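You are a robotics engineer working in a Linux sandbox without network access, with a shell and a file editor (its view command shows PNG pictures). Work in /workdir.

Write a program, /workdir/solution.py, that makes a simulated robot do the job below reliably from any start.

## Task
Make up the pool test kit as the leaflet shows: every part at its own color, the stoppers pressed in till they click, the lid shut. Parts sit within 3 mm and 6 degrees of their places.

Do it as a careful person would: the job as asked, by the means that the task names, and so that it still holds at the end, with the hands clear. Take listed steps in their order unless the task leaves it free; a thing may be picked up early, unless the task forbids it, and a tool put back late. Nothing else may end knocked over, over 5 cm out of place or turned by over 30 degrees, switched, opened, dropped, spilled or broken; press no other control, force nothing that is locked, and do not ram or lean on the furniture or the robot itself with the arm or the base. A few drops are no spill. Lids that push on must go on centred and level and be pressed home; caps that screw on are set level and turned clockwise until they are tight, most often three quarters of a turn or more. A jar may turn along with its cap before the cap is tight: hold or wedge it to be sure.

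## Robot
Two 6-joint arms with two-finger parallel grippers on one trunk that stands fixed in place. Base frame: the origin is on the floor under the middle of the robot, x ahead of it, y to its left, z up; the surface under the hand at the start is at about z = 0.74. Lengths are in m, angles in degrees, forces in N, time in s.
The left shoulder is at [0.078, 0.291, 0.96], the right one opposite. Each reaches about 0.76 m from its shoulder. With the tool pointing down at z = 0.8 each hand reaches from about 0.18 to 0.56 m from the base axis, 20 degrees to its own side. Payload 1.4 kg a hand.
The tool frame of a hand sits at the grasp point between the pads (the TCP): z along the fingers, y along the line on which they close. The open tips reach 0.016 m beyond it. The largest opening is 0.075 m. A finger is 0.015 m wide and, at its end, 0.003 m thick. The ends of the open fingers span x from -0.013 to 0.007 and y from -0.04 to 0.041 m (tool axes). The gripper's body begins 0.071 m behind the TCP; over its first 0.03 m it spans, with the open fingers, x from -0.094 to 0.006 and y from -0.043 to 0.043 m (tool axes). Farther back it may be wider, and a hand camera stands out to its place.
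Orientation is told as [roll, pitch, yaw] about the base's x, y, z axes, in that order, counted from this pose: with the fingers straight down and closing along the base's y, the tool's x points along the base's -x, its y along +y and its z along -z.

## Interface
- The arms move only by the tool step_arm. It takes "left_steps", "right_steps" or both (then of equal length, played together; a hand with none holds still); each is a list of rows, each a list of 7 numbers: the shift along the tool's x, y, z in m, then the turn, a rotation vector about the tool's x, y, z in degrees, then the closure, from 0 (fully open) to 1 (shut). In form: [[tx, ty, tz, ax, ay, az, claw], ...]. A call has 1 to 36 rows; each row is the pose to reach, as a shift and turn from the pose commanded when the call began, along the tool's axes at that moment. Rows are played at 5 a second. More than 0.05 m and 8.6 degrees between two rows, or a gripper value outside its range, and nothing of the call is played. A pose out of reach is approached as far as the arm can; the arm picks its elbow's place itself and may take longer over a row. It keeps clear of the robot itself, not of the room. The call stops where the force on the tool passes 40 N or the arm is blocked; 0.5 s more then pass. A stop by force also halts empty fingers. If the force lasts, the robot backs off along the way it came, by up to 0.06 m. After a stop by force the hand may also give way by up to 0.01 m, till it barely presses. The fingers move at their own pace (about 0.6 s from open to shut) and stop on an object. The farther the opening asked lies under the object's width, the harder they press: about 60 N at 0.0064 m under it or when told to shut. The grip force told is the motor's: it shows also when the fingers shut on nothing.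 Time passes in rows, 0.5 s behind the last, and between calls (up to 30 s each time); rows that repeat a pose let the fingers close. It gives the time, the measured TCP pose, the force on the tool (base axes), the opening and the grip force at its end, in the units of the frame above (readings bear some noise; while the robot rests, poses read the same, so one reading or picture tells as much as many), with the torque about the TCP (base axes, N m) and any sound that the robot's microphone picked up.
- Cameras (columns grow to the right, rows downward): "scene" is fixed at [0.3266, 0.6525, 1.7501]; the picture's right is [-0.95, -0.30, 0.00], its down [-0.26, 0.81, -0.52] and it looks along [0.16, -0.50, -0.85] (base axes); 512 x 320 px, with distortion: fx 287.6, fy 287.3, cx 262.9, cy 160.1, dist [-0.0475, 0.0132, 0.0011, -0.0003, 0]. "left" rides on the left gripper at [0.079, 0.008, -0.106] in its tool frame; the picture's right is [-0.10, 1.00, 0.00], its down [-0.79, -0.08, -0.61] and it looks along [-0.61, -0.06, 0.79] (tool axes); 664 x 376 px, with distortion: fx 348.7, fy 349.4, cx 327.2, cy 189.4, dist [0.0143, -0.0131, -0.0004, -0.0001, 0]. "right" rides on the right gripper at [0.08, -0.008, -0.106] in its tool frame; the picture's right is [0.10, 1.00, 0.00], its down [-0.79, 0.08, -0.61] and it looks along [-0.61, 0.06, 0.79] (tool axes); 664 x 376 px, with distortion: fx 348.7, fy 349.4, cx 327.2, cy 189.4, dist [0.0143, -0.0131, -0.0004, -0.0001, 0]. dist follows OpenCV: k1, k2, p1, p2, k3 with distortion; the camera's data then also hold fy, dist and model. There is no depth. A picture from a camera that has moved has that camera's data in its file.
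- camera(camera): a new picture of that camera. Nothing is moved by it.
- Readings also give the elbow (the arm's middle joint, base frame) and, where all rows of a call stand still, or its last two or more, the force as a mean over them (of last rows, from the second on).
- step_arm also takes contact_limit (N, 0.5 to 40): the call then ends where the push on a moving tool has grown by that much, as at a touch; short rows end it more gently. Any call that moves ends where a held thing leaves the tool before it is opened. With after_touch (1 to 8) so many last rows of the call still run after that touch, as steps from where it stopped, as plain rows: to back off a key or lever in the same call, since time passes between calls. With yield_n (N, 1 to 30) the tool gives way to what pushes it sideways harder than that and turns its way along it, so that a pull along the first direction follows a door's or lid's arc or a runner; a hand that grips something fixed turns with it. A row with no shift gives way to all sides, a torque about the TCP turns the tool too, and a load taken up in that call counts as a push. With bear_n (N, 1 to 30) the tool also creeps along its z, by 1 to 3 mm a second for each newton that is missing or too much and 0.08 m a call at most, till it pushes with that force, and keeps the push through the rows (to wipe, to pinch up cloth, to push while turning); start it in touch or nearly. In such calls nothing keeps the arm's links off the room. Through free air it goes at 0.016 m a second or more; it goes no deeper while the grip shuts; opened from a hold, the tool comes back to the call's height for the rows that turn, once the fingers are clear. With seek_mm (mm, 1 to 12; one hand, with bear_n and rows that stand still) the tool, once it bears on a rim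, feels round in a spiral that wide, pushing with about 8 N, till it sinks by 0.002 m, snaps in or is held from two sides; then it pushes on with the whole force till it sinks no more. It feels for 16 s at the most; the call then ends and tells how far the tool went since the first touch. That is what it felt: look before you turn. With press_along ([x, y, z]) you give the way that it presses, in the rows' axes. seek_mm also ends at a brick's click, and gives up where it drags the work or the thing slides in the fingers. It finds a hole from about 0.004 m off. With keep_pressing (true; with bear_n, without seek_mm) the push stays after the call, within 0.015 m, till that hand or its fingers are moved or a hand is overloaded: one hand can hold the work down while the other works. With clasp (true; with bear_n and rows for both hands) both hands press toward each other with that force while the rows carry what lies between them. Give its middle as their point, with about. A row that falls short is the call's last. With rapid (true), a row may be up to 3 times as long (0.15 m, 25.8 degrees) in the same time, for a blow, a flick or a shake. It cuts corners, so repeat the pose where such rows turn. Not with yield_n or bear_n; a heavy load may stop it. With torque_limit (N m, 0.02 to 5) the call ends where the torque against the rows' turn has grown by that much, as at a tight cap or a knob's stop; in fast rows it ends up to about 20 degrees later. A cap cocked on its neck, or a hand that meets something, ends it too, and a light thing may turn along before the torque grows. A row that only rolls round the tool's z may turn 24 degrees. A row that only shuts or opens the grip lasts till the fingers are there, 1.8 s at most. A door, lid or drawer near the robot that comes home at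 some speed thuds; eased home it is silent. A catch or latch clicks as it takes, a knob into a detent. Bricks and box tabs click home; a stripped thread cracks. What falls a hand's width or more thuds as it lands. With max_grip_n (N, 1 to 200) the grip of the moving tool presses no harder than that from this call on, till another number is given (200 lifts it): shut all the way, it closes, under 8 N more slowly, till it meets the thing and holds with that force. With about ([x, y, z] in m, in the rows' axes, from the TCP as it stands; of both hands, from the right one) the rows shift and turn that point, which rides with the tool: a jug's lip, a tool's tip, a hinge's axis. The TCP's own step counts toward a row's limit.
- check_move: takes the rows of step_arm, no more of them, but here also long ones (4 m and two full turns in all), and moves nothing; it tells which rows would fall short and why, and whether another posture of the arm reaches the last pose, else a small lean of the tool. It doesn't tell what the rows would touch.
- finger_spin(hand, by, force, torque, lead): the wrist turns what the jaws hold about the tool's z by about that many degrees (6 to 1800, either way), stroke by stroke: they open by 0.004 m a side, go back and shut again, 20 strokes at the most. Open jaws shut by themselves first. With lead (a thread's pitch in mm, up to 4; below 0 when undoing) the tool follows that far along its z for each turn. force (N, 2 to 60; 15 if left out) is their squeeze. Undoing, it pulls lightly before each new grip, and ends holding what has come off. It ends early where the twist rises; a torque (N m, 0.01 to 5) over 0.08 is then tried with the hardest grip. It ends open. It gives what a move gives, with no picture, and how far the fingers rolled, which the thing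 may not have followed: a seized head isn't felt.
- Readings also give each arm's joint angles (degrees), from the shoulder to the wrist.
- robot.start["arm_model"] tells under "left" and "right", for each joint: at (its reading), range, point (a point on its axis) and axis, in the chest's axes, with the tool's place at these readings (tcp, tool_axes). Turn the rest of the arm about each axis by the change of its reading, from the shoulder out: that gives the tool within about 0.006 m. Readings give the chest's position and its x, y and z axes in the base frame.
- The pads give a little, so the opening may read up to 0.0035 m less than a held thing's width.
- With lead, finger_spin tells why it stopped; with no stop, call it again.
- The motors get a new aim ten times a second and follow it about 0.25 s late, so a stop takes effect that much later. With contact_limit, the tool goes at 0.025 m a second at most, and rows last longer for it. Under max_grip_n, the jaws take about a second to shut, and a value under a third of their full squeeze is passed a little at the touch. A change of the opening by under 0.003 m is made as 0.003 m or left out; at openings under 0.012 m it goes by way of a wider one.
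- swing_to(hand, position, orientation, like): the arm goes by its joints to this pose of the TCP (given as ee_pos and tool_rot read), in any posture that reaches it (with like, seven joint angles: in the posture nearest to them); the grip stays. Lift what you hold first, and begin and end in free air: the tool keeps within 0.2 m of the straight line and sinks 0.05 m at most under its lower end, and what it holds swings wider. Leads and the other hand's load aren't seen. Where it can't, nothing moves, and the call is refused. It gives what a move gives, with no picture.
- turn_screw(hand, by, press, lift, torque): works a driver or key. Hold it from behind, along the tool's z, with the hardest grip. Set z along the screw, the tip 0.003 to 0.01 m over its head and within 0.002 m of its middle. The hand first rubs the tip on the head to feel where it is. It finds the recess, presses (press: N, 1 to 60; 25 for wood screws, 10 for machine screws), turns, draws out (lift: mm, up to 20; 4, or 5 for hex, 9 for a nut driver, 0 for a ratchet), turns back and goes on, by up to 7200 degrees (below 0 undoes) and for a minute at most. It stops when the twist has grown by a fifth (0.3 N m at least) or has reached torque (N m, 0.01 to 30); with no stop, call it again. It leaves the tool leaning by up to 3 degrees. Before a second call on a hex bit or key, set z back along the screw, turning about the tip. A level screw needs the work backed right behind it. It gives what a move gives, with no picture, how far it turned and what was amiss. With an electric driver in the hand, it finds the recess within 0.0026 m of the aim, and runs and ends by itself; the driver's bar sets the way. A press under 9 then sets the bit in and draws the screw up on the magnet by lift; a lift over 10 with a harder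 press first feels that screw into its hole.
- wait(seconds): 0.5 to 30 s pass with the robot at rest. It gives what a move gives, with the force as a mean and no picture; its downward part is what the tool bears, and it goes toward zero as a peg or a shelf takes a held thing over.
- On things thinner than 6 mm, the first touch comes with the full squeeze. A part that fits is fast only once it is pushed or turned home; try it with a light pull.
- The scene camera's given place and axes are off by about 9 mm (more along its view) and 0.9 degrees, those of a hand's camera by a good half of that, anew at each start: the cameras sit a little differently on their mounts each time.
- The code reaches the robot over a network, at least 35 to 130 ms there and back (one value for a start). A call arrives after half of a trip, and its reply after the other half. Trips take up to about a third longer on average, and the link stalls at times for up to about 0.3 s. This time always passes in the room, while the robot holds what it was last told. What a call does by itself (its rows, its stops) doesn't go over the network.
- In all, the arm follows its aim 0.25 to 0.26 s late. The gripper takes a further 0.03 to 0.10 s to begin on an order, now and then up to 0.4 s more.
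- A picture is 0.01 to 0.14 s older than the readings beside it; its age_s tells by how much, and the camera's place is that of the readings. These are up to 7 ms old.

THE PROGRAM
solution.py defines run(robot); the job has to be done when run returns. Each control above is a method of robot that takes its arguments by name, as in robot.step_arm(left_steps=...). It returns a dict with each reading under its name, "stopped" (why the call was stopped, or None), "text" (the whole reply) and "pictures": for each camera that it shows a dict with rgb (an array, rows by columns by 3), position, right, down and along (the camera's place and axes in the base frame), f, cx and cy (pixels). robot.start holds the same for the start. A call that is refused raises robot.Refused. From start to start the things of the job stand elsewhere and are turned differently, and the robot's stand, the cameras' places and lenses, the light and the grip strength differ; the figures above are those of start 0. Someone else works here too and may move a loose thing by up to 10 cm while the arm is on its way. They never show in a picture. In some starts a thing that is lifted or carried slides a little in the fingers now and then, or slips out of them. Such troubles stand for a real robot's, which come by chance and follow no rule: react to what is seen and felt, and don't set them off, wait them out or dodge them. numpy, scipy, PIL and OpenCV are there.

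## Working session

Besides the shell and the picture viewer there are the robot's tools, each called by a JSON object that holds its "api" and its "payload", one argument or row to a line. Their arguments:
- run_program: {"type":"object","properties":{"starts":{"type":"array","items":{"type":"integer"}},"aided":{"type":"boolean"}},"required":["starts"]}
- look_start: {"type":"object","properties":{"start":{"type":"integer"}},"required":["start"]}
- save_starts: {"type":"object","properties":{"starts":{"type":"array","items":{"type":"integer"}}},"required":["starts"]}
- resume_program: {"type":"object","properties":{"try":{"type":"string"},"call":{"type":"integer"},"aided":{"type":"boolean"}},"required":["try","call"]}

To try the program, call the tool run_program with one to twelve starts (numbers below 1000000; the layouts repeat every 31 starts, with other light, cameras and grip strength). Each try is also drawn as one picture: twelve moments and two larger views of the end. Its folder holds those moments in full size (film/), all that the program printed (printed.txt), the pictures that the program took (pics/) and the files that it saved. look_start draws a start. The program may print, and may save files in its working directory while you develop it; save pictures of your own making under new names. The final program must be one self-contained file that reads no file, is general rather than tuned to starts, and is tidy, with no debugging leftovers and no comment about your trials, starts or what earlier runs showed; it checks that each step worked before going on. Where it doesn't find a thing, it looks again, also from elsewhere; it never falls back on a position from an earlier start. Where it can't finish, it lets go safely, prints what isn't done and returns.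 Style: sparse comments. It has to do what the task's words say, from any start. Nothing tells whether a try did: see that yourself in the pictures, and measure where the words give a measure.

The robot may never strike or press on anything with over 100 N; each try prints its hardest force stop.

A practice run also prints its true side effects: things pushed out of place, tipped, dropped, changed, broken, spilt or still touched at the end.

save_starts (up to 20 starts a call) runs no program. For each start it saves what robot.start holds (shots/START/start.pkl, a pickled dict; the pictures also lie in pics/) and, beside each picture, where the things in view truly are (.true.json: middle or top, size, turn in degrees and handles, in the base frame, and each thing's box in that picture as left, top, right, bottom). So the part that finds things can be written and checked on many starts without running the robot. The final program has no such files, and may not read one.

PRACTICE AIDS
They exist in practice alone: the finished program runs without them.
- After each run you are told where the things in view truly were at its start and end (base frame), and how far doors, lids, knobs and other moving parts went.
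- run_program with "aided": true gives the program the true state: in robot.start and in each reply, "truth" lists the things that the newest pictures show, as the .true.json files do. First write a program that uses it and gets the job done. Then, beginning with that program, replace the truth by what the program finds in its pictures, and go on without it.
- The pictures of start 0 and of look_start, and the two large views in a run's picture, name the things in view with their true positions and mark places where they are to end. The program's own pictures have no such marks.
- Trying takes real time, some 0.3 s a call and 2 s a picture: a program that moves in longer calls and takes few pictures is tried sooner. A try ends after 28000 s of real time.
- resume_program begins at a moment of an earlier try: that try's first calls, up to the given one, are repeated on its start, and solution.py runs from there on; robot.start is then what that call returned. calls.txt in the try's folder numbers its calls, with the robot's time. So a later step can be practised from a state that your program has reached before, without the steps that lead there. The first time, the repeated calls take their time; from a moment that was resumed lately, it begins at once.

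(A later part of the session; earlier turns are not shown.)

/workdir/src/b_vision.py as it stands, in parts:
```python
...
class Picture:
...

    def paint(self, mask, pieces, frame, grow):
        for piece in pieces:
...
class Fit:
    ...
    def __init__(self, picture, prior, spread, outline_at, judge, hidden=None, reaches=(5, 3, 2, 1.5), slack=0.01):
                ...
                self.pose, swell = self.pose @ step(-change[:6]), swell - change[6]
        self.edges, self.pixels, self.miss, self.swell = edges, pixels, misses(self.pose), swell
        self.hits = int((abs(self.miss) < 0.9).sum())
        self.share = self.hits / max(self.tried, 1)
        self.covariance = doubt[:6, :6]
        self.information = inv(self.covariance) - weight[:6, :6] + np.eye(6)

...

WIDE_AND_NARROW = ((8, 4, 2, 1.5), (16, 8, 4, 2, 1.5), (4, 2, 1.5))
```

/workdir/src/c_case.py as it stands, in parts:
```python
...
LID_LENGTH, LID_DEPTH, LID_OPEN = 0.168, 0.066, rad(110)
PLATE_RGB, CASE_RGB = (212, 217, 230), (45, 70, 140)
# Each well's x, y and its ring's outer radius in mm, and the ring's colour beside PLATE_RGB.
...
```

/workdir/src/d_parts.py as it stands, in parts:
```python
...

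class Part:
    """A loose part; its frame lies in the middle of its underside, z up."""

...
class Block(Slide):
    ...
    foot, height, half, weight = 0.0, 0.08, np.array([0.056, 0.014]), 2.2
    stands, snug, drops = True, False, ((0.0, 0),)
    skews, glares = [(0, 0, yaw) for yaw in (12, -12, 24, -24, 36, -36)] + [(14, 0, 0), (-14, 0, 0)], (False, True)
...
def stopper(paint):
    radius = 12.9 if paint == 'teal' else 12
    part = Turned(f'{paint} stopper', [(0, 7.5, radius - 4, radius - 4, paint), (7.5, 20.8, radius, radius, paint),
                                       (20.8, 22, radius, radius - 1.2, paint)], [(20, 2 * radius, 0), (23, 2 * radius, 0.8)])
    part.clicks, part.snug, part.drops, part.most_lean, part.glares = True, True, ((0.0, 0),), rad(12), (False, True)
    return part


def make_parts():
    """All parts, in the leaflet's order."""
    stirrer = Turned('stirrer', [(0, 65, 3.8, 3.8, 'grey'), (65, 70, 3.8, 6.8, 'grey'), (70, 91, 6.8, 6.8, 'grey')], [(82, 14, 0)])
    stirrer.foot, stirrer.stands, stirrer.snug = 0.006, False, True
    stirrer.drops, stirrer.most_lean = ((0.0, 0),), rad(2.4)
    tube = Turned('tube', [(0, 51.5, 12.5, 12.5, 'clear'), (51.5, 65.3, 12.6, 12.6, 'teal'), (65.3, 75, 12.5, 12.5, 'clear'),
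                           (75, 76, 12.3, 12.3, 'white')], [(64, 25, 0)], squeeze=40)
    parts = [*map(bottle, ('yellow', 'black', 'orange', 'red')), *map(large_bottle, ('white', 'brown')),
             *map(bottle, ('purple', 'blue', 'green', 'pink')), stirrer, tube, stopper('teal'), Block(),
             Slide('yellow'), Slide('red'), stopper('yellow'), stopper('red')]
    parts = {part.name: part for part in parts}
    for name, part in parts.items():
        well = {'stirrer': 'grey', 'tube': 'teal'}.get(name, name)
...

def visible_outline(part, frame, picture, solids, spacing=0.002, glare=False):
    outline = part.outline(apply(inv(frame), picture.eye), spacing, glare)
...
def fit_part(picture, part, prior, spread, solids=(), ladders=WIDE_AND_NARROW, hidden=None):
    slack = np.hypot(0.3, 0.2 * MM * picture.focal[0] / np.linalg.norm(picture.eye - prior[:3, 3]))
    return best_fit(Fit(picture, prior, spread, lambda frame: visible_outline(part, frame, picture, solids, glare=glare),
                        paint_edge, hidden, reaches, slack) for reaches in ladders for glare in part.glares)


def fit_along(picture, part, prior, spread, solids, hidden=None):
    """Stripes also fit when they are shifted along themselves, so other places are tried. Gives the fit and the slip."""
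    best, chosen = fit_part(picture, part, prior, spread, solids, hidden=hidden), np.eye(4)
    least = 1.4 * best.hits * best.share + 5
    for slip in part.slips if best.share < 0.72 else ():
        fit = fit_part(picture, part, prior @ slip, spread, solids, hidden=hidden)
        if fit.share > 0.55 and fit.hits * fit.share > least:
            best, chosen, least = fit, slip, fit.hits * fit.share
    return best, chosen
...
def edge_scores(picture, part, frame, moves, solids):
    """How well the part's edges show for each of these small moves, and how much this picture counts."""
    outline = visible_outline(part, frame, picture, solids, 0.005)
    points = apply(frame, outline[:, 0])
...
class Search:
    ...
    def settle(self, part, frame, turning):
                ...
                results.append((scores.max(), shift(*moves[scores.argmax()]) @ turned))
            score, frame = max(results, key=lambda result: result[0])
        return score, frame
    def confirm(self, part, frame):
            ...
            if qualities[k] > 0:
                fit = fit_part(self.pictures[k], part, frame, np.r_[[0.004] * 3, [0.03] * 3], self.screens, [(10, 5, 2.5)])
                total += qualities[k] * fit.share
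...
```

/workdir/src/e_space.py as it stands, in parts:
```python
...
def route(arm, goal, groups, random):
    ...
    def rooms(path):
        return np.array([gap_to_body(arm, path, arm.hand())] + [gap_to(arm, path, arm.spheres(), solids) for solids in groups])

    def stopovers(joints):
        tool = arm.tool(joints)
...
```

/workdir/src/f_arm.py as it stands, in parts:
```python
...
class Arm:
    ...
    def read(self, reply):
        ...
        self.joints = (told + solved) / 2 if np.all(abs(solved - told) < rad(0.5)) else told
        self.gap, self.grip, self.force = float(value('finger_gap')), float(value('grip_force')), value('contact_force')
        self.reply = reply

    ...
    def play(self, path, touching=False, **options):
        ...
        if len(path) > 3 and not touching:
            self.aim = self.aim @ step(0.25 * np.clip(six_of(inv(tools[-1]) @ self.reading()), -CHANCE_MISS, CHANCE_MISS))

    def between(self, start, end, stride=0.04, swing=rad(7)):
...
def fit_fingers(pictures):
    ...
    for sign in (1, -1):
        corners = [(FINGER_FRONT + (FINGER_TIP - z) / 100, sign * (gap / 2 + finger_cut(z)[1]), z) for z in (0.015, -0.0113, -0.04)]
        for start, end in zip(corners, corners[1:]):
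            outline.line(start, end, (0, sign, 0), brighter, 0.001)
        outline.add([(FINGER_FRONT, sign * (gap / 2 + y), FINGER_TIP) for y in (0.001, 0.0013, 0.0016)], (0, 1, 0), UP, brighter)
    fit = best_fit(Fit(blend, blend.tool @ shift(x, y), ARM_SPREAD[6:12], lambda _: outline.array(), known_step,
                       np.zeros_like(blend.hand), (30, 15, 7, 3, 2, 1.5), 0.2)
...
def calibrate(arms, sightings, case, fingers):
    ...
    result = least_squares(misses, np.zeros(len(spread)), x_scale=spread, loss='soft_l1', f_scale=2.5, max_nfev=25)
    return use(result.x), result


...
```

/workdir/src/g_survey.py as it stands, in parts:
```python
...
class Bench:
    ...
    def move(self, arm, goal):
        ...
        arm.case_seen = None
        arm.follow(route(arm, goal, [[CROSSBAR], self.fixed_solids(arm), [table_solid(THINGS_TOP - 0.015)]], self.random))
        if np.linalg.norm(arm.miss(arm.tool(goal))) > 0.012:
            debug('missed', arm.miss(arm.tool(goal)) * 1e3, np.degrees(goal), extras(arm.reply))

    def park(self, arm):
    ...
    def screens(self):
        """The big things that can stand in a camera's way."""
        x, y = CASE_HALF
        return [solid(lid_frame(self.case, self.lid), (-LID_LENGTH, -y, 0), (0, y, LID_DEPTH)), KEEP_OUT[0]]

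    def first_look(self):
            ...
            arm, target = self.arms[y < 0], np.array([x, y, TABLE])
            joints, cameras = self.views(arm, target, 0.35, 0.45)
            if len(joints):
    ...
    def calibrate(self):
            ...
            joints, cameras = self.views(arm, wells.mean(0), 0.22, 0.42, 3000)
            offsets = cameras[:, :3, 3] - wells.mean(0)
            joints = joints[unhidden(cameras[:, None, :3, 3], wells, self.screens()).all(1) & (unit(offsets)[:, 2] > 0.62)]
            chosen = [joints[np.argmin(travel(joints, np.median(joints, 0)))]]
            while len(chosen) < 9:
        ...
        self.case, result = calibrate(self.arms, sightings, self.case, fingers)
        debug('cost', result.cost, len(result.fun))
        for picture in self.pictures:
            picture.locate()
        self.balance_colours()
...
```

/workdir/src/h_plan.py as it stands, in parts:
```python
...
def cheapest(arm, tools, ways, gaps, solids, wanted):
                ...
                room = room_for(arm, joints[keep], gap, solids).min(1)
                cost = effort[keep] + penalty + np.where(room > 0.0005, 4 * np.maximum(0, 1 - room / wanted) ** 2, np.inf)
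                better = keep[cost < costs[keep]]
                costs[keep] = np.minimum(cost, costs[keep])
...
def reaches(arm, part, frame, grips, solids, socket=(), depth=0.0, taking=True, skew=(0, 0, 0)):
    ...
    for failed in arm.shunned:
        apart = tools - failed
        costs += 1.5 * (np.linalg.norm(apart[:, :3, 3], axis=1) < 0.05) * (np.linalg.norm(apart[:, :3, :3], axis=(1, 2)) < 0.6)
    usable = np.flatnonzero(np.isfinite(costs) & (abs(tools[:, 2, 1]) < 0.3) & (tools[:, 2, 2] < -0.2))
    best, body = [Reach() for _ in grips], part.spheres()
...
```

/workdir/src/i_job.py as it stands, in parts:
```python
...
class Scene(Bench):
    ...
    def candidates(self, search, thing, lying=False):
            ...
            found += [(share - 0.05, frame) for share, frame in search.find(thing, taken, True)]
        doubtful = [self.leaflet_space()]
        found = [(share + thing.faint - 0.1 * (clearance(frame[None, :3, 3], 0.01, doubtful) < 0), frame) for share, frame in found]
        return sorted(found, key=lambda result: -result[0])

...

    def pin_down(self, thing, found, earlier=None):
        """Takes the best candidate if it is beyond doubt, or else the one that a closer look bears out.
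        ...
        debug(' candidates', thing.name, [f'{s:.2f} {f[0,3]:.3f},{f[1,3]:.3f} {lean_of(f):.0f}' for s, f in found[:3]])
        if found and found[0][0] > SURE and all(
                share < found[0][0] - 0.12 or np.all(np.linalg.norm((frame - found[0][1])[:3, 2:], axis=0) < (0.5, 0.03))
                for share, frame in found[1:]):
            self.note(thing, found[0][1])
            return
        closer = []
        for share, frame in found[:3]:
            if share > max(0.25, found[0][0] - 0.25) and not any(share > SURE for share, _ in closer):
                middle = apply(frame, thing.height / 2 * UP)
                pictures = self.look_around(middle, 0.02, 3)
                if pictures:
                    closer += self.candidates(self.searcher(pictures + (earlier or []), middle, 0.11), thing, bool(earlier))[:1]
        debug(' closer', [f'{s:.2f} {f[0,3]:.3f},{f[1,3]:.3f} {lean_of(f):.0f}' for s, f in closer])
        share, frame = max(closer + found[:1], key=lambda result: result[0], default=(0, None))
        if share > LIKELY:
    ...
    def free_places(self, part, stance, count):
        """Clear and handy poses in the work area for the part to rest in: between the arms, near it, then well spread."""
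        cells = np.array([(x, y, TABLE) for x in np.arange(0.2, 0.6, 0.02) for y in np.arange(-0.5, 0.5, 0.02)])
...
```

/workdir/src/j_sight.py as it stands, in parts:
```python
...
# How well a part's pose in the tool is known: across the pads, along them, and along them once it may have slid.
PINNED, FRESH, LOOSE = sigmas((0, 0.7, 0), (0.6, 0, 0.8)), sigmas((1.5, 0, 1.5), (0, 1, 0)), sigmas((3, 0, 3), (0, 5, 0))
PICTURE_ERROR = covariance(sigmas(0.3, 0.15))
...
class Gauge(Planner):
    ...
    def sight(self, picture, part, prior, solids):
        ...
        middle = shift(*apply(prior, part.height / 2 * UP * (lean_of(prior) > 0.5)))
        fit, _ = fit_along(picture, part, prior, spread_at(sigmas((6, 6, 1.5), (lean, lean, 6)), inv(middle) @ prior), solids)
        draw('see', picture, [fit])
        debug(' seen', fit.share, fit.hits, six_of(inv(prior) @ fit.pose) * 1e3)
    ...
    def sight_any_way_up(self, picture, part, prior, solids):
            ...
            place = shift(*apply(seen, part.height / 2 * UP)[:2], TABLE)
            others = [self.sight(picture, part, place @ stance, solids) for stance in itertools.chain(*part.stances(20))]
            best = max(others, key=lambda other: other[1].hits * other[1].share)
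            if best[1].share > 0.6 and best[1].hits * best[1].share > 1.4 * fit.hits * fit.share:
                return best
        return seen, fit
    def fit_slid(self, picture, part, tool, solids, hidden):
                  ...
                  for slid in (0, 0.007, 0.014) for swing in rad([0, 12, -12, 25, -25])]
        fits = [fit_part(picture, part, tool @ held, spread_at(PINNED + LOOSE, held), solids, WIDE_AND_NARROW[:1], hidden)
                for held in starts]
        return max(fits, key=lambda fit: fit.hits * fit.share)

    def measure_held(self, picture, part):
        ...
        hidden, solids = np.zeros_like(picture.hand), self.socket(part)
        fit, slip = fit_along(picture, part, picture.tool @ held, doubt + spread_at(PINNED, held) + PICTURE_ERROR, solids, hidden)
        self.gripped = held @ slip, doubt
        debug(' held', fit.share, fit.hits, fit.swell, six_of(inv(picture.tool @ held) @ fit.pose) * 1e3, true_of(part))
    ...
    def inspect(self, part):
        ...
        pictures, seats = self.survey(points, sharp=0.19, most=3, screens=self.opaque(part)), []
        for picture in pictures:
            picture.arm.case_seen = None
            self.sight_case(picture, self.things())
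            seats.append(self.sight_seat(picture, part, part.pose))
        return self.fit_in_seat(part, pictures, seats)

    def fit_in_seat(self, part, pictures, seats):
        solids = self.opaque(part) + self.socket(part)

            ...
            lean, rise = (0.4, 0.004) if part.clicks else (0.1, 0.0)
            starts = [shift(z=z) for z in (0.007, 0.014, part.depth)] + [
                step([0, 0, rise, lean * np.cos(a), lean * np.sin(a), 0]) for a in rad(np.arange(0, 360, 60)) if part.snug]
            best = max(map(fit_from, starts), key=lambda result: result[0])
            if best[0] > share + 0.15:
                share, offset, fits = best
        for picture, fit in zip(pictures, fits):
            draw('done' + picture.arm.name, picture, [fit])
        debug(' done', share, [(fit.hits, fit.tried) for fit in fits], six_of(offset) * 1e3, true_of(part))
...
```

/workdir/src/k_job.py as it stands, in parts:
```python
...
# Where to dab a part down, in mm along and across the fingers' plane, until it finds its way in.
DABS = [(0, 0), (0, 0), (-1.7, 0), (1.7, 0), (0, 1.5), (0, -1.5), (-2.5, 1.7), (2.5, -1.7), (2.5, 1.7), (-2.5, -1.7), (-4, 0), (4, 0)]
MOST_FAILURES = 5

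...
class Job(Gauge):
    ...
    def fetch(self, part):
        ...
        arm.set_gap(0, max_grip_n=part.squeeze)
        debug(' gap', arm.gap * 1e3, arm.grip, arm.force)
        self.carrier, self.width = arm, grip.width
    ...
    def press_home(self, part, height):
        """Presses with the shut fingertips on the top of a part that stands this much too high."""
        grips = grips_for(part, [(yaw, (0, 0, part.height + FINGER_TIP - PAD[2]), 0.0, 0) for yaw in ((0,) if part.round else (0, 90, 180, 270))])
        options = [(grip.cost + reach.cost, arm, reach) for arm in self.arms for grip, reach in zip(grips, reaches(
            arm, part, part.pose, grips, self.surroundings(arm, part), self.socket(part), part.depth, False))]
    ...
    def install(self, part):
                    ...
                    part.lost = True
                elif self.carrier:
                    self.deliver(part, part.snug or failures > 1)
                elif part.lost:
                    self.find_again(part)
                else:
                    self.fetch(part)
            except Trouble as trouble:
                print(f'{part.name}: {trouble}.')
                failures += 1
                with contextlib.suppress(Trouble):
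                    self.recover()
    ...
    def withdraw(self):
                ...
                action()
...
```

```bash
cd /workdir/tools && cat > e.py <<'EOF'
from ed import edit
edit('src/b_vision.py',
("""        self.edges, self.pixels, self.miss, self.swell = edges, pixels, misses(self.pose), swell
        self.hits = int((abs(self.miss) < 0.9).sum())
""","""        self.edges, self.pixels, self.miss, self.swell = edges, pixels, misses(self.pose), swell  # dev
        self.hits = int((abs(misses(self.pose)) < 0.9).sum())
"""))
edit('src/d_parts.py',
("""    part = Turned(f'{paint} stopper', [(0, 7.5, radius - 4, radius - 4, paint), (7.5, 20.8, radius, radius, paint),
                                       (20.8, 22, radius, radius - 1.2, paint)], [(20, 2 * radius, 0), (23, 2 * radius, 0.8)])
    part.clicks, part.snug, part.drops, part.most_lean, part.glares = True, True, ((0.0, 0),), rad(12), (False, True)
    return part
""","""    part = Turned(f'{paint} stopper', [(0, 7.5, radius - 4, radius - 4, paint), (7.5, 20.8, radius, radius, paint),
                                       (20.8, 22, radius, radius - 1.2, paint)],
                  [(20, 2 * radius, 0), (23, 2 * radius, 0.8)])
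    part.clicks, part.snug, part.drops, part.most_lean, part.glares = True, True, NO_DROP, rad(12), (False, True)
    return part


def stirrer():
    part = Turned('stirrer', [(0, 65, 3.8, 3.8, 'grey'), (65, 70, 3.8, 6.8, 'grey'), (70, 91, 6.8, 6.8, 'grey')],
                  [(82, 14, 0)])
    part.foot, part.stands, part.snug, part.drops, part.most_lean = 0.006, False, True, NO_DROP, rad(2.4)
    return part


def tube():
    return Turned('tube', [(0, 51.5, 12.5, 12.5, 'clear'), (51.5, 65.3, 12.6, 12.6, 'teal'),
                           (65.3, 75, 12.5, 12.5, 'clear'), (75, 76, 12.3, 12.3, 'white')], [(64, 25, 0)], squeeze=40)
"""),
(("    stirrer = Turned('stirrer'","    parts = [*map(bottle"),""),
("stirrer, tube, stopper('teal')","stirrer(), tube(), stopper('teal')"),
("stands, snug, drops = True, False, ((0.0, 0),)","stands, snug, drops = True, False, NO_DROP"),
("""    return best_fit(Fit(picture, prior, spread, lambda frame: visible_outline(part, frame, picture, solids, glare=glare),
                        paint_edge, hidden, reaches, slack) for reaches in ladders for glare in part.glares)
""","""    outlines = [functools.partial(visible_outline, part, picture, solids, glare=glare) for glare in part.glares]
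    return best_fit(Fit(picture, prior, spread, outline_at, paint_edge, hidden, reaches, slack)
                    for reaches in ladders for outline_at in outlines)
"""),
("def visible_outline(part, frame, picture, solids, spacing=0.002, glare=False):","def visible_outline(part, picture, solids, frame, spacing=0.002, glare=False):"),
("visible_outline(part, frame, picture, solids, 0.005)","visible_outline(part, picture, solids, frame, 0.005)"),
('''    """Stripes also fit when they are shifted along themselves, so other places are tried. Gives the fit and the slip."""''',
 '''    """Stripes also fit when shifted along themselves, so other places are tried. Gives the fit and the slip."""'''),
("fit = fit_part(self.pictures[k], part, frame, np.r_[[0.004] * 3, [0.03] * 3], self.screens, [(10, 5, 2.5)])",
 "fit = fit_part(self.pictures[k], part, frame, sigmas(4, 1.7), self.screens, [(10, 5, 2.5)])"),
("""class Part:
""","""NO_DROP = ((0.0, 0),)


class Part:
"""))
edit('src/e_space.py',
("""        return np.array([gap_to_body(arm, path, arm.hand())] + [gap_to(arm, path, arm.spheres(), solids) for solids in groups])
""","""        return np.array([gap_to_body(arm, path, arm.hand())]
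                        + [gap_to(arm, path, arm.spheres(), solids) for solids in groups])
"""))
edit('src/f_arm.py',
("self.gap, self.grip, self.force = float(value('finger_gap')), float(value('grip_force')), value('contact_force')\n        self.reply = reply",
 "self.gap, self.force, self.reply = float(value('finger_gap')), value('contact_force'), reply"),
("""            self.aim = self.aim @ step(0.25 * np.clip(six_of(inv(tools[-1]) @ self.reading()), -CHANCE_MISS, CHANCE_MISS))
""","""            miss = six_of(inv(tools[-1]) @ self.reading())
            self.aim = self.aim @ step(0.25 * np.clip(miss, -CHANCE_MISS, CHANCE_MISS))
"""),
("""        corners = [(FINGER_FRONT + (FINGER_TIP - z) / 100, sign * (gap / 2 + finger_cut(z)[1]), z) for z in (0.015, -0.0113, -0.04)]
""","""        corners = [(FINGER_FRONT + (FINGER_TIP - z) / 100, sign * (gap / 2 + finger_cut(z)[1]), z)
                   for z in (0.015, -0.0113, -0.04)]
"""),
("""        outline.add([(FINGER_FRONT, sign * (gap / 2 + y), FINGER_TIP) for y in (0.001, 0.0013, 0.0016)], (0, 1, 0), UP, brighter)
""","""        tip = [(FINGER_FRONT, sign * (gap / 2 + y), FINGER_TIP) for y in (0.001, 0.0013, 0.0016)]
        outline.add(tip, (0, 1, 0), UP, brighter)
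"""),
("    return use(result.x), result\n","    debug('cost', result.cost, len(result.fun))\n    return use(result.x)\n"))
edit('src/g_survey.py',
("""        arm.follow(route(arm, goal, [[CROSSBAR], self.fixed_solids(arm), [table_solid(THINGS_TOP - 0.015)]], self.random))
        if np.linalg.norm(arm.miss(arm.tool(goal))) > 0.012:
            debug('missed', arm.miss(arm.tool(goal)) * 1e3, np.degrees(goal), extras(arm.reply))
""","""        obstacles = [[CROSSBAR], self.fixed_solids(arm), [table_solid(THINGS_TOP - 0.015)]]
        arm.follow(route(arm, goal, obstacles, self.random))
        if np.linalg.norm(arm.miss(arm.tool(goal))) > 0.012:  # dev
            debug('missed', arm.miss(arm.tool(goal)) * 1e3, np.degrees(goal), extras(arm.reply))
"""),
("""            offsets = cameras[:, :3, 3] - wells.mean(0)
            joints = joints[unhidden(cameras[:, None, :3, 3], wells, self.screens()).all(1) & (unit(offsets)[:, 2] > 0.62)]
""","""            steep = unit(cameras[:, :3, 3] - wells.mean(0))[:, 2] > 0.62
            joints = joints[steep & unhidden(cameras[:, None, :3, 3], wells, self.screens()).all(1)]
"""),
("""            for picture in pictures:
                fit = find_case(picture)
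                if fit:
                    sightings.append((picture, inv(fit.pose) @ picture.camera, fit.information))
            debug(arm.name, len(joints), len(sightings))
        self.case, result = calibrate(self.arms, sightings, self.case, fingers)
        debug('cost', result.cost, len(result.fun))
""","""            fits = [(picture, fit) for picture in pictures if (fit := find_case(picture))]
            debug(arm.name, len(joints), len(fits))
            if len(fits) < 3:
                raise Stuck(f'the {arm.name} hand does not see the case well enough')
            sightings += [(picture, inv(fit.pose) @ picture.camera, fit.information) for picture, fit in fits]
        self.case = calibrate(self.arms, sightings, self.case, fingers)
"""))
edit('src/h_plan.py',
("""                cost = effort[keep] + penalty + np.where(room > 0.0005, 4 * np.maximum(0, 1 - room / wanted) ** 2, np.inf)
""","""                tightness = np.where(room > 0.0005, 4 * np.maximum(0, 1 - room / wanted) ** 2, np.inf)
                cost = effort[keep] + penalty + tightness
"""),
("""        apart = tools - failed
        costs += 1.5 * (np.linalg.norm(apart[:, :3, 3], axis=1) < 0.05) * (np.linalg.norm(apart[:, :3, :3], axis=(1, 2)) < 0.6)
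""","""        apart = (tools - failed)[:, :3]
        costs += 1.5 * (np.linalg.norm(apart[..., 3], axis=1) < 0.05) * (np.square(apart[..., :3]).sum((1, 2)) < 0.36)
"""))
edit('src/i_job.py',
("""        doubtful = [self.leaflet_space()]
        found = [(share + thing.faint - 0.1 * (clearance(frame[None, :3, 3], 0.01, doubtful) < 0), frame) for share, frame in found]
""","""        found = [(share + thing.faint - 0.1 * (clearance(frame[None, :3, 3], 0.01, [self.leaflet_space()]) < 0), frame)
                 for share, frame in found]
"""),
("""        if found and found[0][0] > SURE and all(
                share < found[0][0] - 0.12 or np.all(np.linalg.norm((frame - found[0][1])[:3, 2:], axis=0) < (0.5, 0.03))
                for share, frame in found[1:]):
            self.note(thing, found[0][1])
            return
        closer = []
        for share, frame in found[:3]:
            if share > max(0.25, found[0][0] - 0.25) and not any(share > SURE for share, _ in closer):
                middle = apply(frame, thing.height / 2 * UP)
                pictures = self.look_around(middle, 0.02, 3)
                if pictures:
                    closer += self.candidates(self.searcher(pictures + (earlier or []), middle, 0.11), thing, bool(earlier))[:1]
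""","""        if not found:
            return
        most, best = found[0]
        rivals = [frame for share, frame in found[1:] if share >= most - 0.12]
        if most > SURE and all(np.all(np.linalg.norm((rival - best)[:3, 2:], axis=0) < (0.5, 0.03)) for rival in rivals):
            self.note(thing, best)
            return
        closer = []
        for share, frame in found[:3]:
            if share > max(0.25, most - 0.25) and not any(share > SURE for share, _ in closer):
                middle = apply(frame, thing.height / 2 * UP)
                pictures = self.look_around(middle, 0.02, 3)
                if pictures:
                    search = self.searcher([*pictures, *earlier], middle, 0.11)
                    closer += self.candidates(search, thing, bool(earlier))[:1]
"""),
("all(np.all(np.linalg.norm((rival - best)[:3, 2:], axis=0) < (0.5, 0.03)) for rival in rivals)","np.all([np.linalg.norm((rival - best)[:3, 2:], axis=0) < (0.5, 0.03) for rival in rivals])"),
("def pin_down(self, thing, found, earlier=None):","def pin_down(self, thing, found, earlier=()):"),
("key=lambda result: result[0], default=(0, None))","key=lambda result: result[0])"),
('''"""Clear and handy poses in the work area for the part to rest in: between the arms, near it, then well spread."""''',
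 '''"""Clear and handy poses in the work area for the part: between the arms, near it, then well spread."""'''))
edit('src/j_sight.py',
("PINNED, FRESH, LOOSE = sigmas((0, 0.7, 0), (0.6, 0, 0.8)), sigmas((1.5, 0, 1.5), (0, 1, 0)), sigmas((3, 0, 3), (0, 5, 0))",
 "PINNED = sigmas((0, 0.7, 0), (0.6, 0, 0.8))\nFRESH, LOOSE = sigmas((1.5, 0, 1.5), (0, 1, 0)), sigmas((3, 0, 3), (0, 5, 0))"),
("""        fit, _ = fit_along(picture, part, prior, spread_at(sigmas((6, 6, 1.5), (lean, lean, 6)), inv(middle) @ prior), solids)
""","""        doubt = spread_at(sigmas((6, 6, 1.5), (lean, lean, 6)), inv(middle) @ prior)
        fit, _ = fit_along(picture, part, prior, doubt, solids)
"""),
("""            others = [self.sight(picture, part, place @ stance, solids) for stance in itertools.chain(*part.stances(20))]
            best = max(others, key=lambda other: other[1].hits * other[1].share)
            if best[1].share > 0.6 and best[1].hits * best[1].share > 1.4 * fit.hits * fit.share:
""","""            best = max((self.sight(picture, part, place @ stance, solids)
                        for stance in itertools.chain(*part.stances(20))), key=lambda other: other[1].score)
            if best[1].share > 0.6 and best[1].score > 1.4 * fit.score:
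"""),
("""        fits = [fit_part(picture, part, tool @ held, spread_at(PINNED + LOOSE, held), solids, WIDE_AND_NARROW[:1], hidden)
                for held in starts]
        return max(fits, key=lambda fit: fit.hits * fit.share)
""","""        return max((fit_part(picture, part, tool @ held, spread_at(PINNED + LOOSE, held), solids, [COARSE], hidden)
                    for held in starts), key=lambda fit: fit.score)
"""),
("""        fit, slip = fit_along(picture, part, picture.tool @ held, doubt + spread_at(PINNED, held) + PICTURE_ERROR, solids, hidden)
""","""        spread = doubt + spread_at(PINNED, held) + PICTURE_ERROR
        fit, slip = fit_along(picture, part, picture.tool @ held, spread, solids, hidden)
"""),
("key=lambda fit: fit.hits * fit.share)\n        seen","key=lambda fit: fit.score)\n        seen"),
("""            starts = [shift(z=z) for z in (0.007, 0.014, part.depth)] + [
                step([0, 0, rise, lean * np.cos(a), lean * np.sin(a), 0]) for a in rad(np.arange(0, 360, 60)) if part.snug]
""","""            starts = [shift(z=z) for z in (0.007, 0.014, part.depth)]
            if part.snug:
                starts += [step([0, 0, rise, lean * np.cos(a), lean * np.sin(a), 0]) for a in rad(np.r_[0:360:60])]
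"""),
("        for picture, fit in zip(pictures, fits):\n","        for picture, fit in zip(pictures, fits):  # dev\n"))
edit('src/b_vision.py',
("        self.share = self.hits / max(self.tried, 1)\n","        self.share = self.hits / max(self.tried, 1)\n        self.score = self.hits * self.share\n"),
("WIDE_AND_NARROW = ((8, 4, 2, 1.5), (16, 8, 4, 2, 1.5), (4, 2, 1.5))","# How far to search for edges in each round of a fit, in pixels.\nCOARSE = (8, 4, 2, 1.5)\nWIDE_AND_NARROW = (COARSE, (16, *COARSE), COARSE[1:])"))
edit('src/d_parts.py',
("least = 1.4 * best.hits * best.share + 5","least = 1.4 * best.score + 5"),
("if fit.share > 0.55 and fit.hits * fit.share > least:","if fit.share > 0.55 and fit.score > least:"),
("best, chosen, least = fit, slip, fit.hits * fit.share","best, chosen, least = fit, slip, fit.score"))
edit('src/k_job.py',
("DABS = [(0, 0), (0, 0), (-1.7, 0), (1.7, 0), (0, 1.5), (0, -1.5), (-2.5, 1.7),","DABS = [(0, 0), (0, 0), (-1.7, 0), (1.7, 0), (0, 1.5), (0, -1.5),\n        (-2.5, 1.7),"),
("arm.gap * 1e3, arm.grip, arm.force)","arm.gap * 1e3, arm.force)"),
("""        grips = grips_for(part, [(yaw, (0, 0, part.height + FINGER_TIP - PAD[2]), 0.0, 0) for yaw in ((0,) if part.round else (0, 90, 180, 270))])
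""","""        top = (0, 0, part.height + FINGER_TIP - PAD[2])
        grips = grips_for(part, [(yaw, top, 0.0, 0) for yaw in ((0,) if part.round else (0, 90, 180, 270))])
"""),
("""        steps = [lambda: self.carrier and self.put_down(self.part), lambda: self.lid_holder and self.raise_lid()]
        for action in steps + [functools.partial(call, arm) for call in (self.back_off, self.park) for arm in self.arms]:
            with contextlib.suppress(Trouble):
                action()
""","""        if self.carrier:
            with contextlib.suppress(Trouble):
                self.put_down(self.part)
        if self.lid_holder:
            with contextlib.suppress(Trouble):
                self.raise_lid()
        for action, arm in itertools.product((self.back_off, self.park), self.arms):
            with contextlib.suppress(Trouble):
                action(arm)
"""))
open('/workdir/src/l_run.py','w').write('''def run(robot):
    robot = Spy(robot)  # dev
    job = Job(robot)
    try:
        job.first_look()
        job.calibrate()
        job.find_parts()
        job.mark_work_area()
        for part in job.parts.values():
            SPY.mark(job)  # dev
            if part.name in SKIP: continue  # dev
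            job.install(part)
        SPY.mark(job)  # dev
        job.keep_upright(job.parts['stirrer'])
        job.shut_lid()
        print('The kit is made up and its lid is shut.')
    except Exception as problem:
        debug(traceback.format_exc())
        left = [part.name for part in job.parts.values() if not part.placed]
        print(f'Stopped: {problem}. Not done: {", ".join(left + ["shutting the lid"])}.')
    job.withdraw()
    finish(robot, job)  # dev


''')
EOF
python3 e.py && cd .. && cat > final.sh <<'EOF'
#!/bin/bash
cd /workdir; cat src/*.py | grep -vE '^ *(debug|draw)\(|# dev$' | python3 -c "import sys;sys.stdout.write(sys.stdin.read().rstrip()+'\n')" > ${1:-solution.py}; python3 tools/lint.py ${1:-solution.py}
EOF
chmod +x final.sh && cat > tools/lint.py <<'EOF'
import ast,sys,builtins,collections,re
src=open(sys.argv[1]).read();t=ast.parse(src);compile(src,'s','exec')
for i,l in enumerate(src.split('\n'),1):
    if len(l)>120: print('long',i,len(l))
loads=collections.Counter(n.id for n in ast.walk(t) if isinstance(n,ast.Name) and isinstance(n.ctx,ast.Load))
attrs=collections.Counter(n.attr for n in ast.walk(t) if isinstance(n,ast.Attribute) and isinstance(n.ctx,ast.Load))
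defined=set(dir(builtins))
for n in ast.walk(t):
    if isinstance(n,(ast.FunctionDef,ast.ClassDef)):
        defined.add(n.name)
        if not loads[n.name] and not attrs[n.name] and n.name not in('run','__init__'): print('unused def',n.name)
    elif isinstance(n,ast.Name) and isinstance(n.ctx,ast.Store):
        defined.add(n.id)
        if not loads[n.id] and not attrs[n.id] and n.id!='_': print('unused name',n.id,n.lineno)
    elif isinstance(n,ast.arg): defined.add(n.arg)
    elif isinstance(n,ast.alias): defined.add((n.asname or n.name).split('.')[0])
    elif isinstance(n,ast.ExceptHandler) and n.name: defined.add(n.name)
    elif isinstance(n,ast.Attribute) and isinstance(n.ctx,ast.Store) and not attrs[n.attr]: print('unused attr',n.attr,n.lineno)
print('undefined',[k for k in loads if k not in defined])
for f in ast.walk(t):
    if isinstance(f,ast.FunctionDef):
        L={n.id for n in ast.walk(f) if isinstance(n,ast.Name) and isinstance(n.ctx,ast.Load)}
        S={n.id for n in ast.walk(f) if isinstance(n,ast.Name) and isinstance(n.ctx,ast.Store)}|{a.arg for a in f.args.args}
        u=S-L-{'_','self'}
        if u: print('unused local',f.name,f.lineno,u)
print(src.count('\n'),'lines')
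EOF
./final.sh /tmp/final.py
```

```text
unused def on_plane
unused name CASE_RGB 454
undefined []
unused local outline 743 {'glare'}
unused local screens 1437 {'x'}
unused local first_look 1442 {'cameras'}
2553 lines
```

```bash
cd /workdir/tools && cat > e.py <<'EOF'
from ed import edit
s=open('/workdir/src/b_vision.py').read()
i=s.index('    def on_plane');j=s.index('    def paint(')
open('/workdir/dev/util.py','a').write(''.join(l[4:] if l.strip() else l for l in s[i:j].splitlines(True))+'Picture.on_plane=on_plane\n')
edit('src/b_vision.py',(('    def on_plane','    def paint('),''))
edit('src/c_case.py',("PLATE_RGB, CASE_RGB = (212, 217, 230), (45, 70, 140)","PLATE_RGB = (212, 217, 230)"))
edit('src/g_survey.py',("""        x, y = CASE_HALF
        return [solid(lid_frame(self.case, self.lid), (-LID_LENGTH, -y, 0), (0, y, LID_DEPTH)), KEEP_OUT[0]]""",
"""        half = CASE_HALF[1]
        return [solid(lid_frame(self.case, self.lid), (-LID_LENGTH, -half, 0), (0, half, LID_DEPTH)), KEEP_OUT[0]]"""),
("joints, cameras = self.views(arm, target, 0.35, 0.45)","joints, _ = self.views(arm, target, 0.35, 0.45)"))
EOF
python3 e.py; cd ..; ./final.sh /tmp/final.py
echo "052_start17 100 +tube teal_stopper +block yellow_slide red_slide yellow_stopper red_stopper" > dev/which.txt; ./build.sh dev/x16.py; head -3 runs/052_start17/printed.txt
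```

```text
undefined []
unused local outline 736 {'glare'}
2546 lines
block: it was not where it had been.
The kit is made up and its lid is shut.
```

{"api": "resume_program", "payload": {
  "try": "052_start17",
  "call": 100,
  "aided": true
}}

```text
start 17: the program ran to its end; ended at 2413 s after 973 calls; force stops 0; side effects: none; picture: runs/055_start17/film.png
truly, at the start (base frame, m): green reagent bottle middle [0.489, 0.274, 0.782], turned 166.0 degrees; red reagent bottle middle [0.487, 0.368, 0.782], turned -82.0 degrees; purple reagent bottle middle [0.606, 0.308, 0.782], turned 123.0 degrees; yellow reagent bottle middle [0.301, 0.215, 0.782], turned 26.0 degrees; black reagent bottle middle [0.376, 0.176, 0.782], turned -26.0 degrees; blue reagent bottle middle [0.52, 0.15, 0.782], turned -170.0 degrees; pink reagent bottle middle [0.449, 0.192, 0.782], turned -87.0 degrees; orange reagent bottle middle [0.573, 0.101, 0.782], turned -44.0 degrees; large brown reagent bottle middle [0.303, -0.121, 0.788], turned -172.0 degrees; large white reagent bottle middle [0.693, -0.324, 0.788], turned 14.0 degrees; twin comparator block middle [0.701, -0.198, 0.78], turned -19.0 degrees; red color slide middle [0.431, -0.329, 0.79], turned -116.0 degrees; yellow color slide middle [0.453, -0.284, 0.79], turned -116.0 degrees; sample tube middle [0.302, -0.181, 0.778], turned 62.0 degrees; stirrer middle [0.411, -0.375, 0.792], turned -116.0 degrees; red stopper middle [0.286, -0.388, 0.751], turned 170.0 degrees
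truly, at the end (base frame, m): green reagent bottle middle [0.489, 0.274, 0.782], turned 166.0 degrees; purple reagent bottle middle [0.606, 0.308, 0.782], turned 123.0 degrees; yellow reagent bottle middle [0.301, 0.215, 0.782], turned 26.0 degrees; black reagent bottle middle [0.376, 0.176, 0.782], turned -26.0 degrees; blue reagent bottle middle [0.52, 0.15, 0.782], turned -170.0 degrees; pink reagent bottle middle [0.449, 0.192, 0.782], turned -87.0 degrees; orange reagent bottle middle [0.573, 0.101, 0.782], turned -44.0 degrees; large brown reagent bottle middle [0.255, -0.12, 0.788], turned -163.0 degrees; large white reagent bottle middle [0.693, -0.324, 0.788], turned 14.0 degrees; twin comparator block middle [0.398, -0.056, 0.784], turned -95.0 degrees; red color slide middle [0.322, -0.273, 0.751], turned -29.0 degrees; yellow color slide middle [0.397, -0.071, 0.796], turned 84.0 degrees; sample tube middle [0.446, -0.128, 0.782], turned 40.0 degrees; stirrer middle [0.411, -0.374, 0.792], turned -115.0 degrees; red stopper middle [0.327, -0.011, 0.751], turned 124.0 degrees; yellow stopper middle [0.394, -0.096, 0.828], turned 22.0 degrees
block: it was not where it had been.
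block: the case was not where it had been.
red slide: the fingers missed it.
FAILED red slide the red slide was not found
yellow stopper: it sits askew.
yellow stopper: the fingers missed it.
yellow stopper: the fingers missed it.
yellow stopper: the fingers missed it.
yellow stopper: no grip brings it to its place.
yellow stopper: the fingers missed it.
FAILED yellow stopper the yellow stopper could not be put in its place
red stopper: it did not go in.
red stopper: it is not seen in its place.
red stopper: it was not as it had been seen.
red stopper: no grip brings it to its place.
red stopper: it was not as it had been seen.
red stopper: no grip brings it to its place.
FAILED red stopper the red stopper could not be put in its place
```

View /workdir/runs/055_start17/film.png

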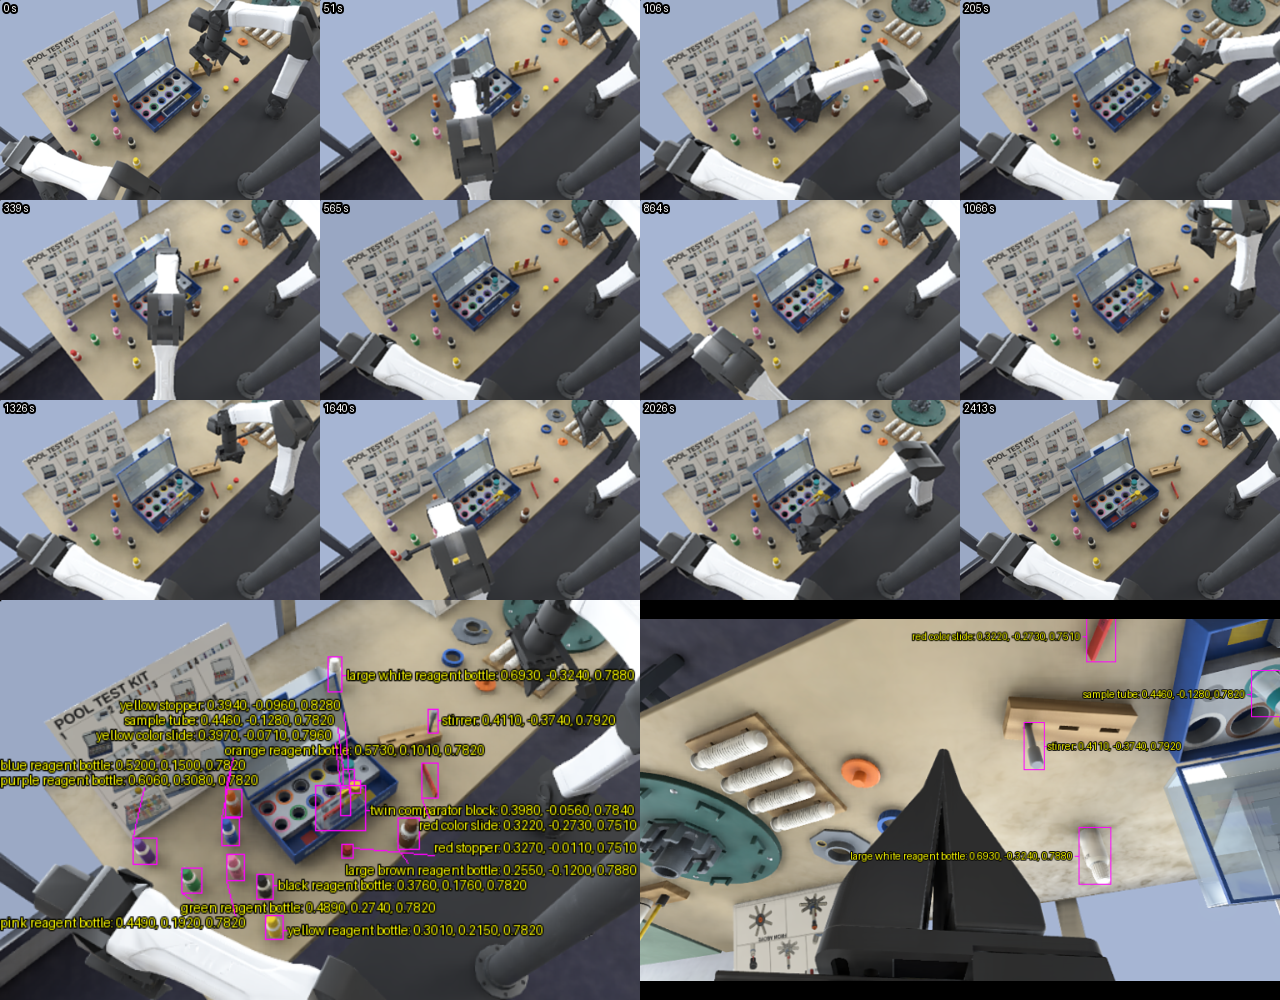

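```bash
cd /workdir; grep -n -E '!!|TOPPLED|INSTALLED' runs/055_start17/debug.txt | cut -c1-170 | head -40; wc -l runs/055_start17/debug.txt
```

```text
21:[127 4s] INSTALLED +tube true [0.44, -0.142, 0.782] tilt 0 z [0.744, 0.82]
27:[141 9s] TOPPLED teal stopper 
67:[213 39s] INSTALLED teal stopper 
73:[222 63s] !! block: it was not where it had been.
100:[301 125s] !! block: the case was not where it had been.
121:[325 132s] INSTALLED +block true [0.376, -0.082, 0.784] tilt 0 z [0.744, 0.824]
127:[340 135s] TOPPLED yellow slide true [0.289, 0.093, 0.742] tilt 90 z [0.74, 0.744]
168:[406 168s] INSTALLED yellow slide true [0.376, -0.097, 0.796] tilt 0 z [0.752, 0.84]
174:[421 171s] TOPPLED red slide true [0.322, -0.273, 0.751] tilt 90 z [0.74, 0.762]
185:[458 180s] !! red slide: the fingers missed it.
200:[561 224s] !! FAILED red slide the red slide was not found
206:[576 228s] TOPPLED yellow stopper 
242:[644 271s] !! yellow stopper: it sits askew.
248:[652 273s] !! yellow stopper: the fingers missed it.
261:[732 318s] !! yellow stopper: the fingers missed it.
273:[778 355s] !! yellow stopper: the fingers missed it.
287:[851 434s] !! yellow stopper: no grip brings it to its place.
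298:[887 465s] !! yellow stopper: the fingers missed it.
299:[888 465s] !! FAILED yellow stopper the yellow stopper could not be put in its place
305:[903 468s] TOPPLED red stopper true [0.294, -0.414, 0.752] tilt 90 z [0.735, 0.769]
370:[982 487s] !! red stopper: it did not go in.
412:[1035 496s] !! red stopper: it is not seen in its place.
457:[1050 509s] !! red stopper: it was not as it had been seen.
459:[1051 510s] !! red stopper: no grip brings it to its place.
504:[1071 526s] !! red stopper: it was not as it had been seen.
506:[1072 527s] !! red stopper: no grip brings it to its place.
507:[1072 527s] !! FAILED red stopper the red stopper could not be put in its place
507 runs/055_start17/debug.txt
```

```bash
cd /workdir; sed -n '68,121p' runs/055_start17/debug.txt | cut -c1-175
```

```text
[213 61s]  plan 22.987 entry 13.974 own 4.0 station 11 61
[213 61s] block right tilt 50.0 0.028 lid True open 0.074
[217 61s]  tab 0.05 18
[219 61s]  led 0.05 [-1.92  0.49 -3.26] [ 0.7 -0.4  0.3] {}
[222 63s]  seen 0.338 106 [  1.15   1.57  -2.85   2.93   6.04 -27.46]
[222 63s] !! block: it was not where it had been.
[224 63s]  raised 0.05 [-0.92 -2.27 -0.12] [ 1.1 -1.6  0.8] {}
[226 63s]  released 
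[228 64s] survey 6 0.449 0.184
[247 69s]  candidates block ['0.77 0.713,-0.166 0', '0.43 0.702,-0.197 0', '0.27 0.748,-0.174 2']
[247 92s]  plan 22.952 entry 13.938 own 4.0 station 11 61
[247 92s] block right tilt 50.0 0.028 lid True open 0.074
[251 92s]  tab 0.05 18
[253 92s]  led 0.05 [-39.11  -2.64 -85.04] [-0.2  2.8 18.4] {}
[256 93s]  seen 0.303 95 [  0.55  -0.09  -1.99   1.5    2.69 -16.72]
[260 95s]  seen 0.681 62 [  6.14   1.69  -3.07   0.06  -3.76 -69.28]
[263 95s]  gap 27.9 [ 0.7 -0.1 -0.3]
[266 96s]  held 0.302 32 0.32 [-2.03  0.99 -1.24  8.37 29.1  -4.7 ] true [0.663, -0.205, 0.889] tilt 0 z [0.848, 0.929]
[268 96s]  raised 0.05 [6.57 6.28 7.15] [-1.1 -0.9  0.7] {}
[270 96s]  released 
[272 119s]  plan 5.016 entry 0.0 own 0.0 station 11 61
[276 119s]  held 0.686 151 0.59 [-0.99  0.25 -3.45 -0.25  7.54 -6.33] true [0.318, 0.079, 0.788] tilt 1 z [0.747, 0.829]
[277 119s]  set [-3.04 -4.44 -0.8 ]
[280 120s]  plan 0.995 entry 0.543 own 0.0 station 0 1
[280 120s] block left tilt 20.0 0.028 lid False open 0.052
[284 121s]  seen 0.991 230 [-7.81  0.02 -2.08  0.17 -3.61 -4.66]
[287 121s]  seen 0.793 169 [-0.03  0.17  2.39  0.25  3.28  3.64]
[288 121s]  gap 27.9 [ 0.7 -1.7  0.9]
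[291 122s]  held 0.655 152 0.726 [-0.6   0.17 -0.34  4.28  5.55  2.74] true [0.322, 0.082, 0.892] tilt 0 z [0.852, 0.932]
[291 122s]  plan 0.452 entry 0.0 own 0.0 station 0 1
[295 123s]  held 0.341 79 0.923 [-0.92  0.25 -0.27  4.26  7.39  4.81] true [0.399, -0.071, 0.824] tilt 0 z [0.784, 0.864]
[295 124s]  case left 0.094 13 [-0.79 -1.47 -1.92  0.86  0.35 -1.67]
[301 125s] !! block: the case was not where it had been.
[304 126s]  held 0.379 88 0.923 [-0.54  0.24 -0.26  4.85  5.13  3.91] true [0.32, 0.095, 0.968] tilt 18 z [0.916, 1.019]
[304 127s]  plan 0.449 entry 0.0 own 0.0 station 0 1
[307 127s]  watcher 0.279 0.667 [-0.31 -0.03  0.11]
[309 128s]  held 0.31 72 0.951 [ 0.2   0.41  0.27  2.27 -3.56 12.77] true [0.377, -0.078, 0.822] tilt 0 z [0.782, 0.863]
[309 129s]  case left 1.0 138 [-0.99 -0.59  0.52 -1.   -0.43  2.01]
[311 129s]  case right 0.564 66 [-1.49  3.48 -0.28  2.93  2.93  1.01]
[311 129s]  side 0.798 71 -0.417 [-2.71  0.66  0.16 -3.21  5.43 -2.66]
[311 130s]  held 0.289 67 0.859 [ 0.9   0.44 -0.38  6.15  2.93  4.37] true [0.377, -0.078, 0.822] tilt 0 z [0.782, 0.862]
[311 130s]  rel [-1.71  1.9  37.97  2.75  4.05 -0.62]
[314 130s]  held 0.31 72 1.058 [ 0.54  0.5  -0.3   5.07  2.26 10.41] true [0.377, -0.08, 0.809] tilt 0 z [0.769, 0.85]
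[314 130s]  case left 0.993 139 [-2.08 -1.48  0.65 -0.98  0.1   0.06]
[316 131s]  case right 0.551 65 [-1.52  3.17 -0.37  2.53  3.34  0.42]
[316 131s]  side 0.809 72 -0.43 [ 0.1   0.45 -0.01 -1.41 -4.39 -2.21]
[316 132s]  held 0.293 68 0.975 [ 0.23  0.34 -0.27  2.94 -0.2   9.69] true [0.377, -0.08, 0.809] tilt 0 z [0.769, 0.849]
[316 132s]  rel [ -0.04   1.03  25.22  -3.83 -11.49   5.8 ]
[317 132s]  dab (0, 0) [ 0.57 -0.97 -8.13] [ 0.8 -0.5 -1.1]
[318 132s]  down [-1.29 -0.13  1.03] [-5.5  7.5  1.7]
[323 132s]  case right 0.612 71 [-1.35  3.11 -0.38  3.15  3.39 -0.04]
[325 132s]  case left 1.0 135 [-0.17  0.24  0.64 -0.4  -0.57  3.99]
[325 132s]  done 0.736 [(181, np.int64(297)), (209, np.int64(232))] [ 0.77  0.47 -0.35  3.28  3.57 -8.85] true [0.376, -0.082, 0.784] tilt 0 z [0.744, 0.824]
[325 132s] INSTALLED +block true [0.376, -0.082, 0.784] tilt 0 z [0.744, 0.824]
```

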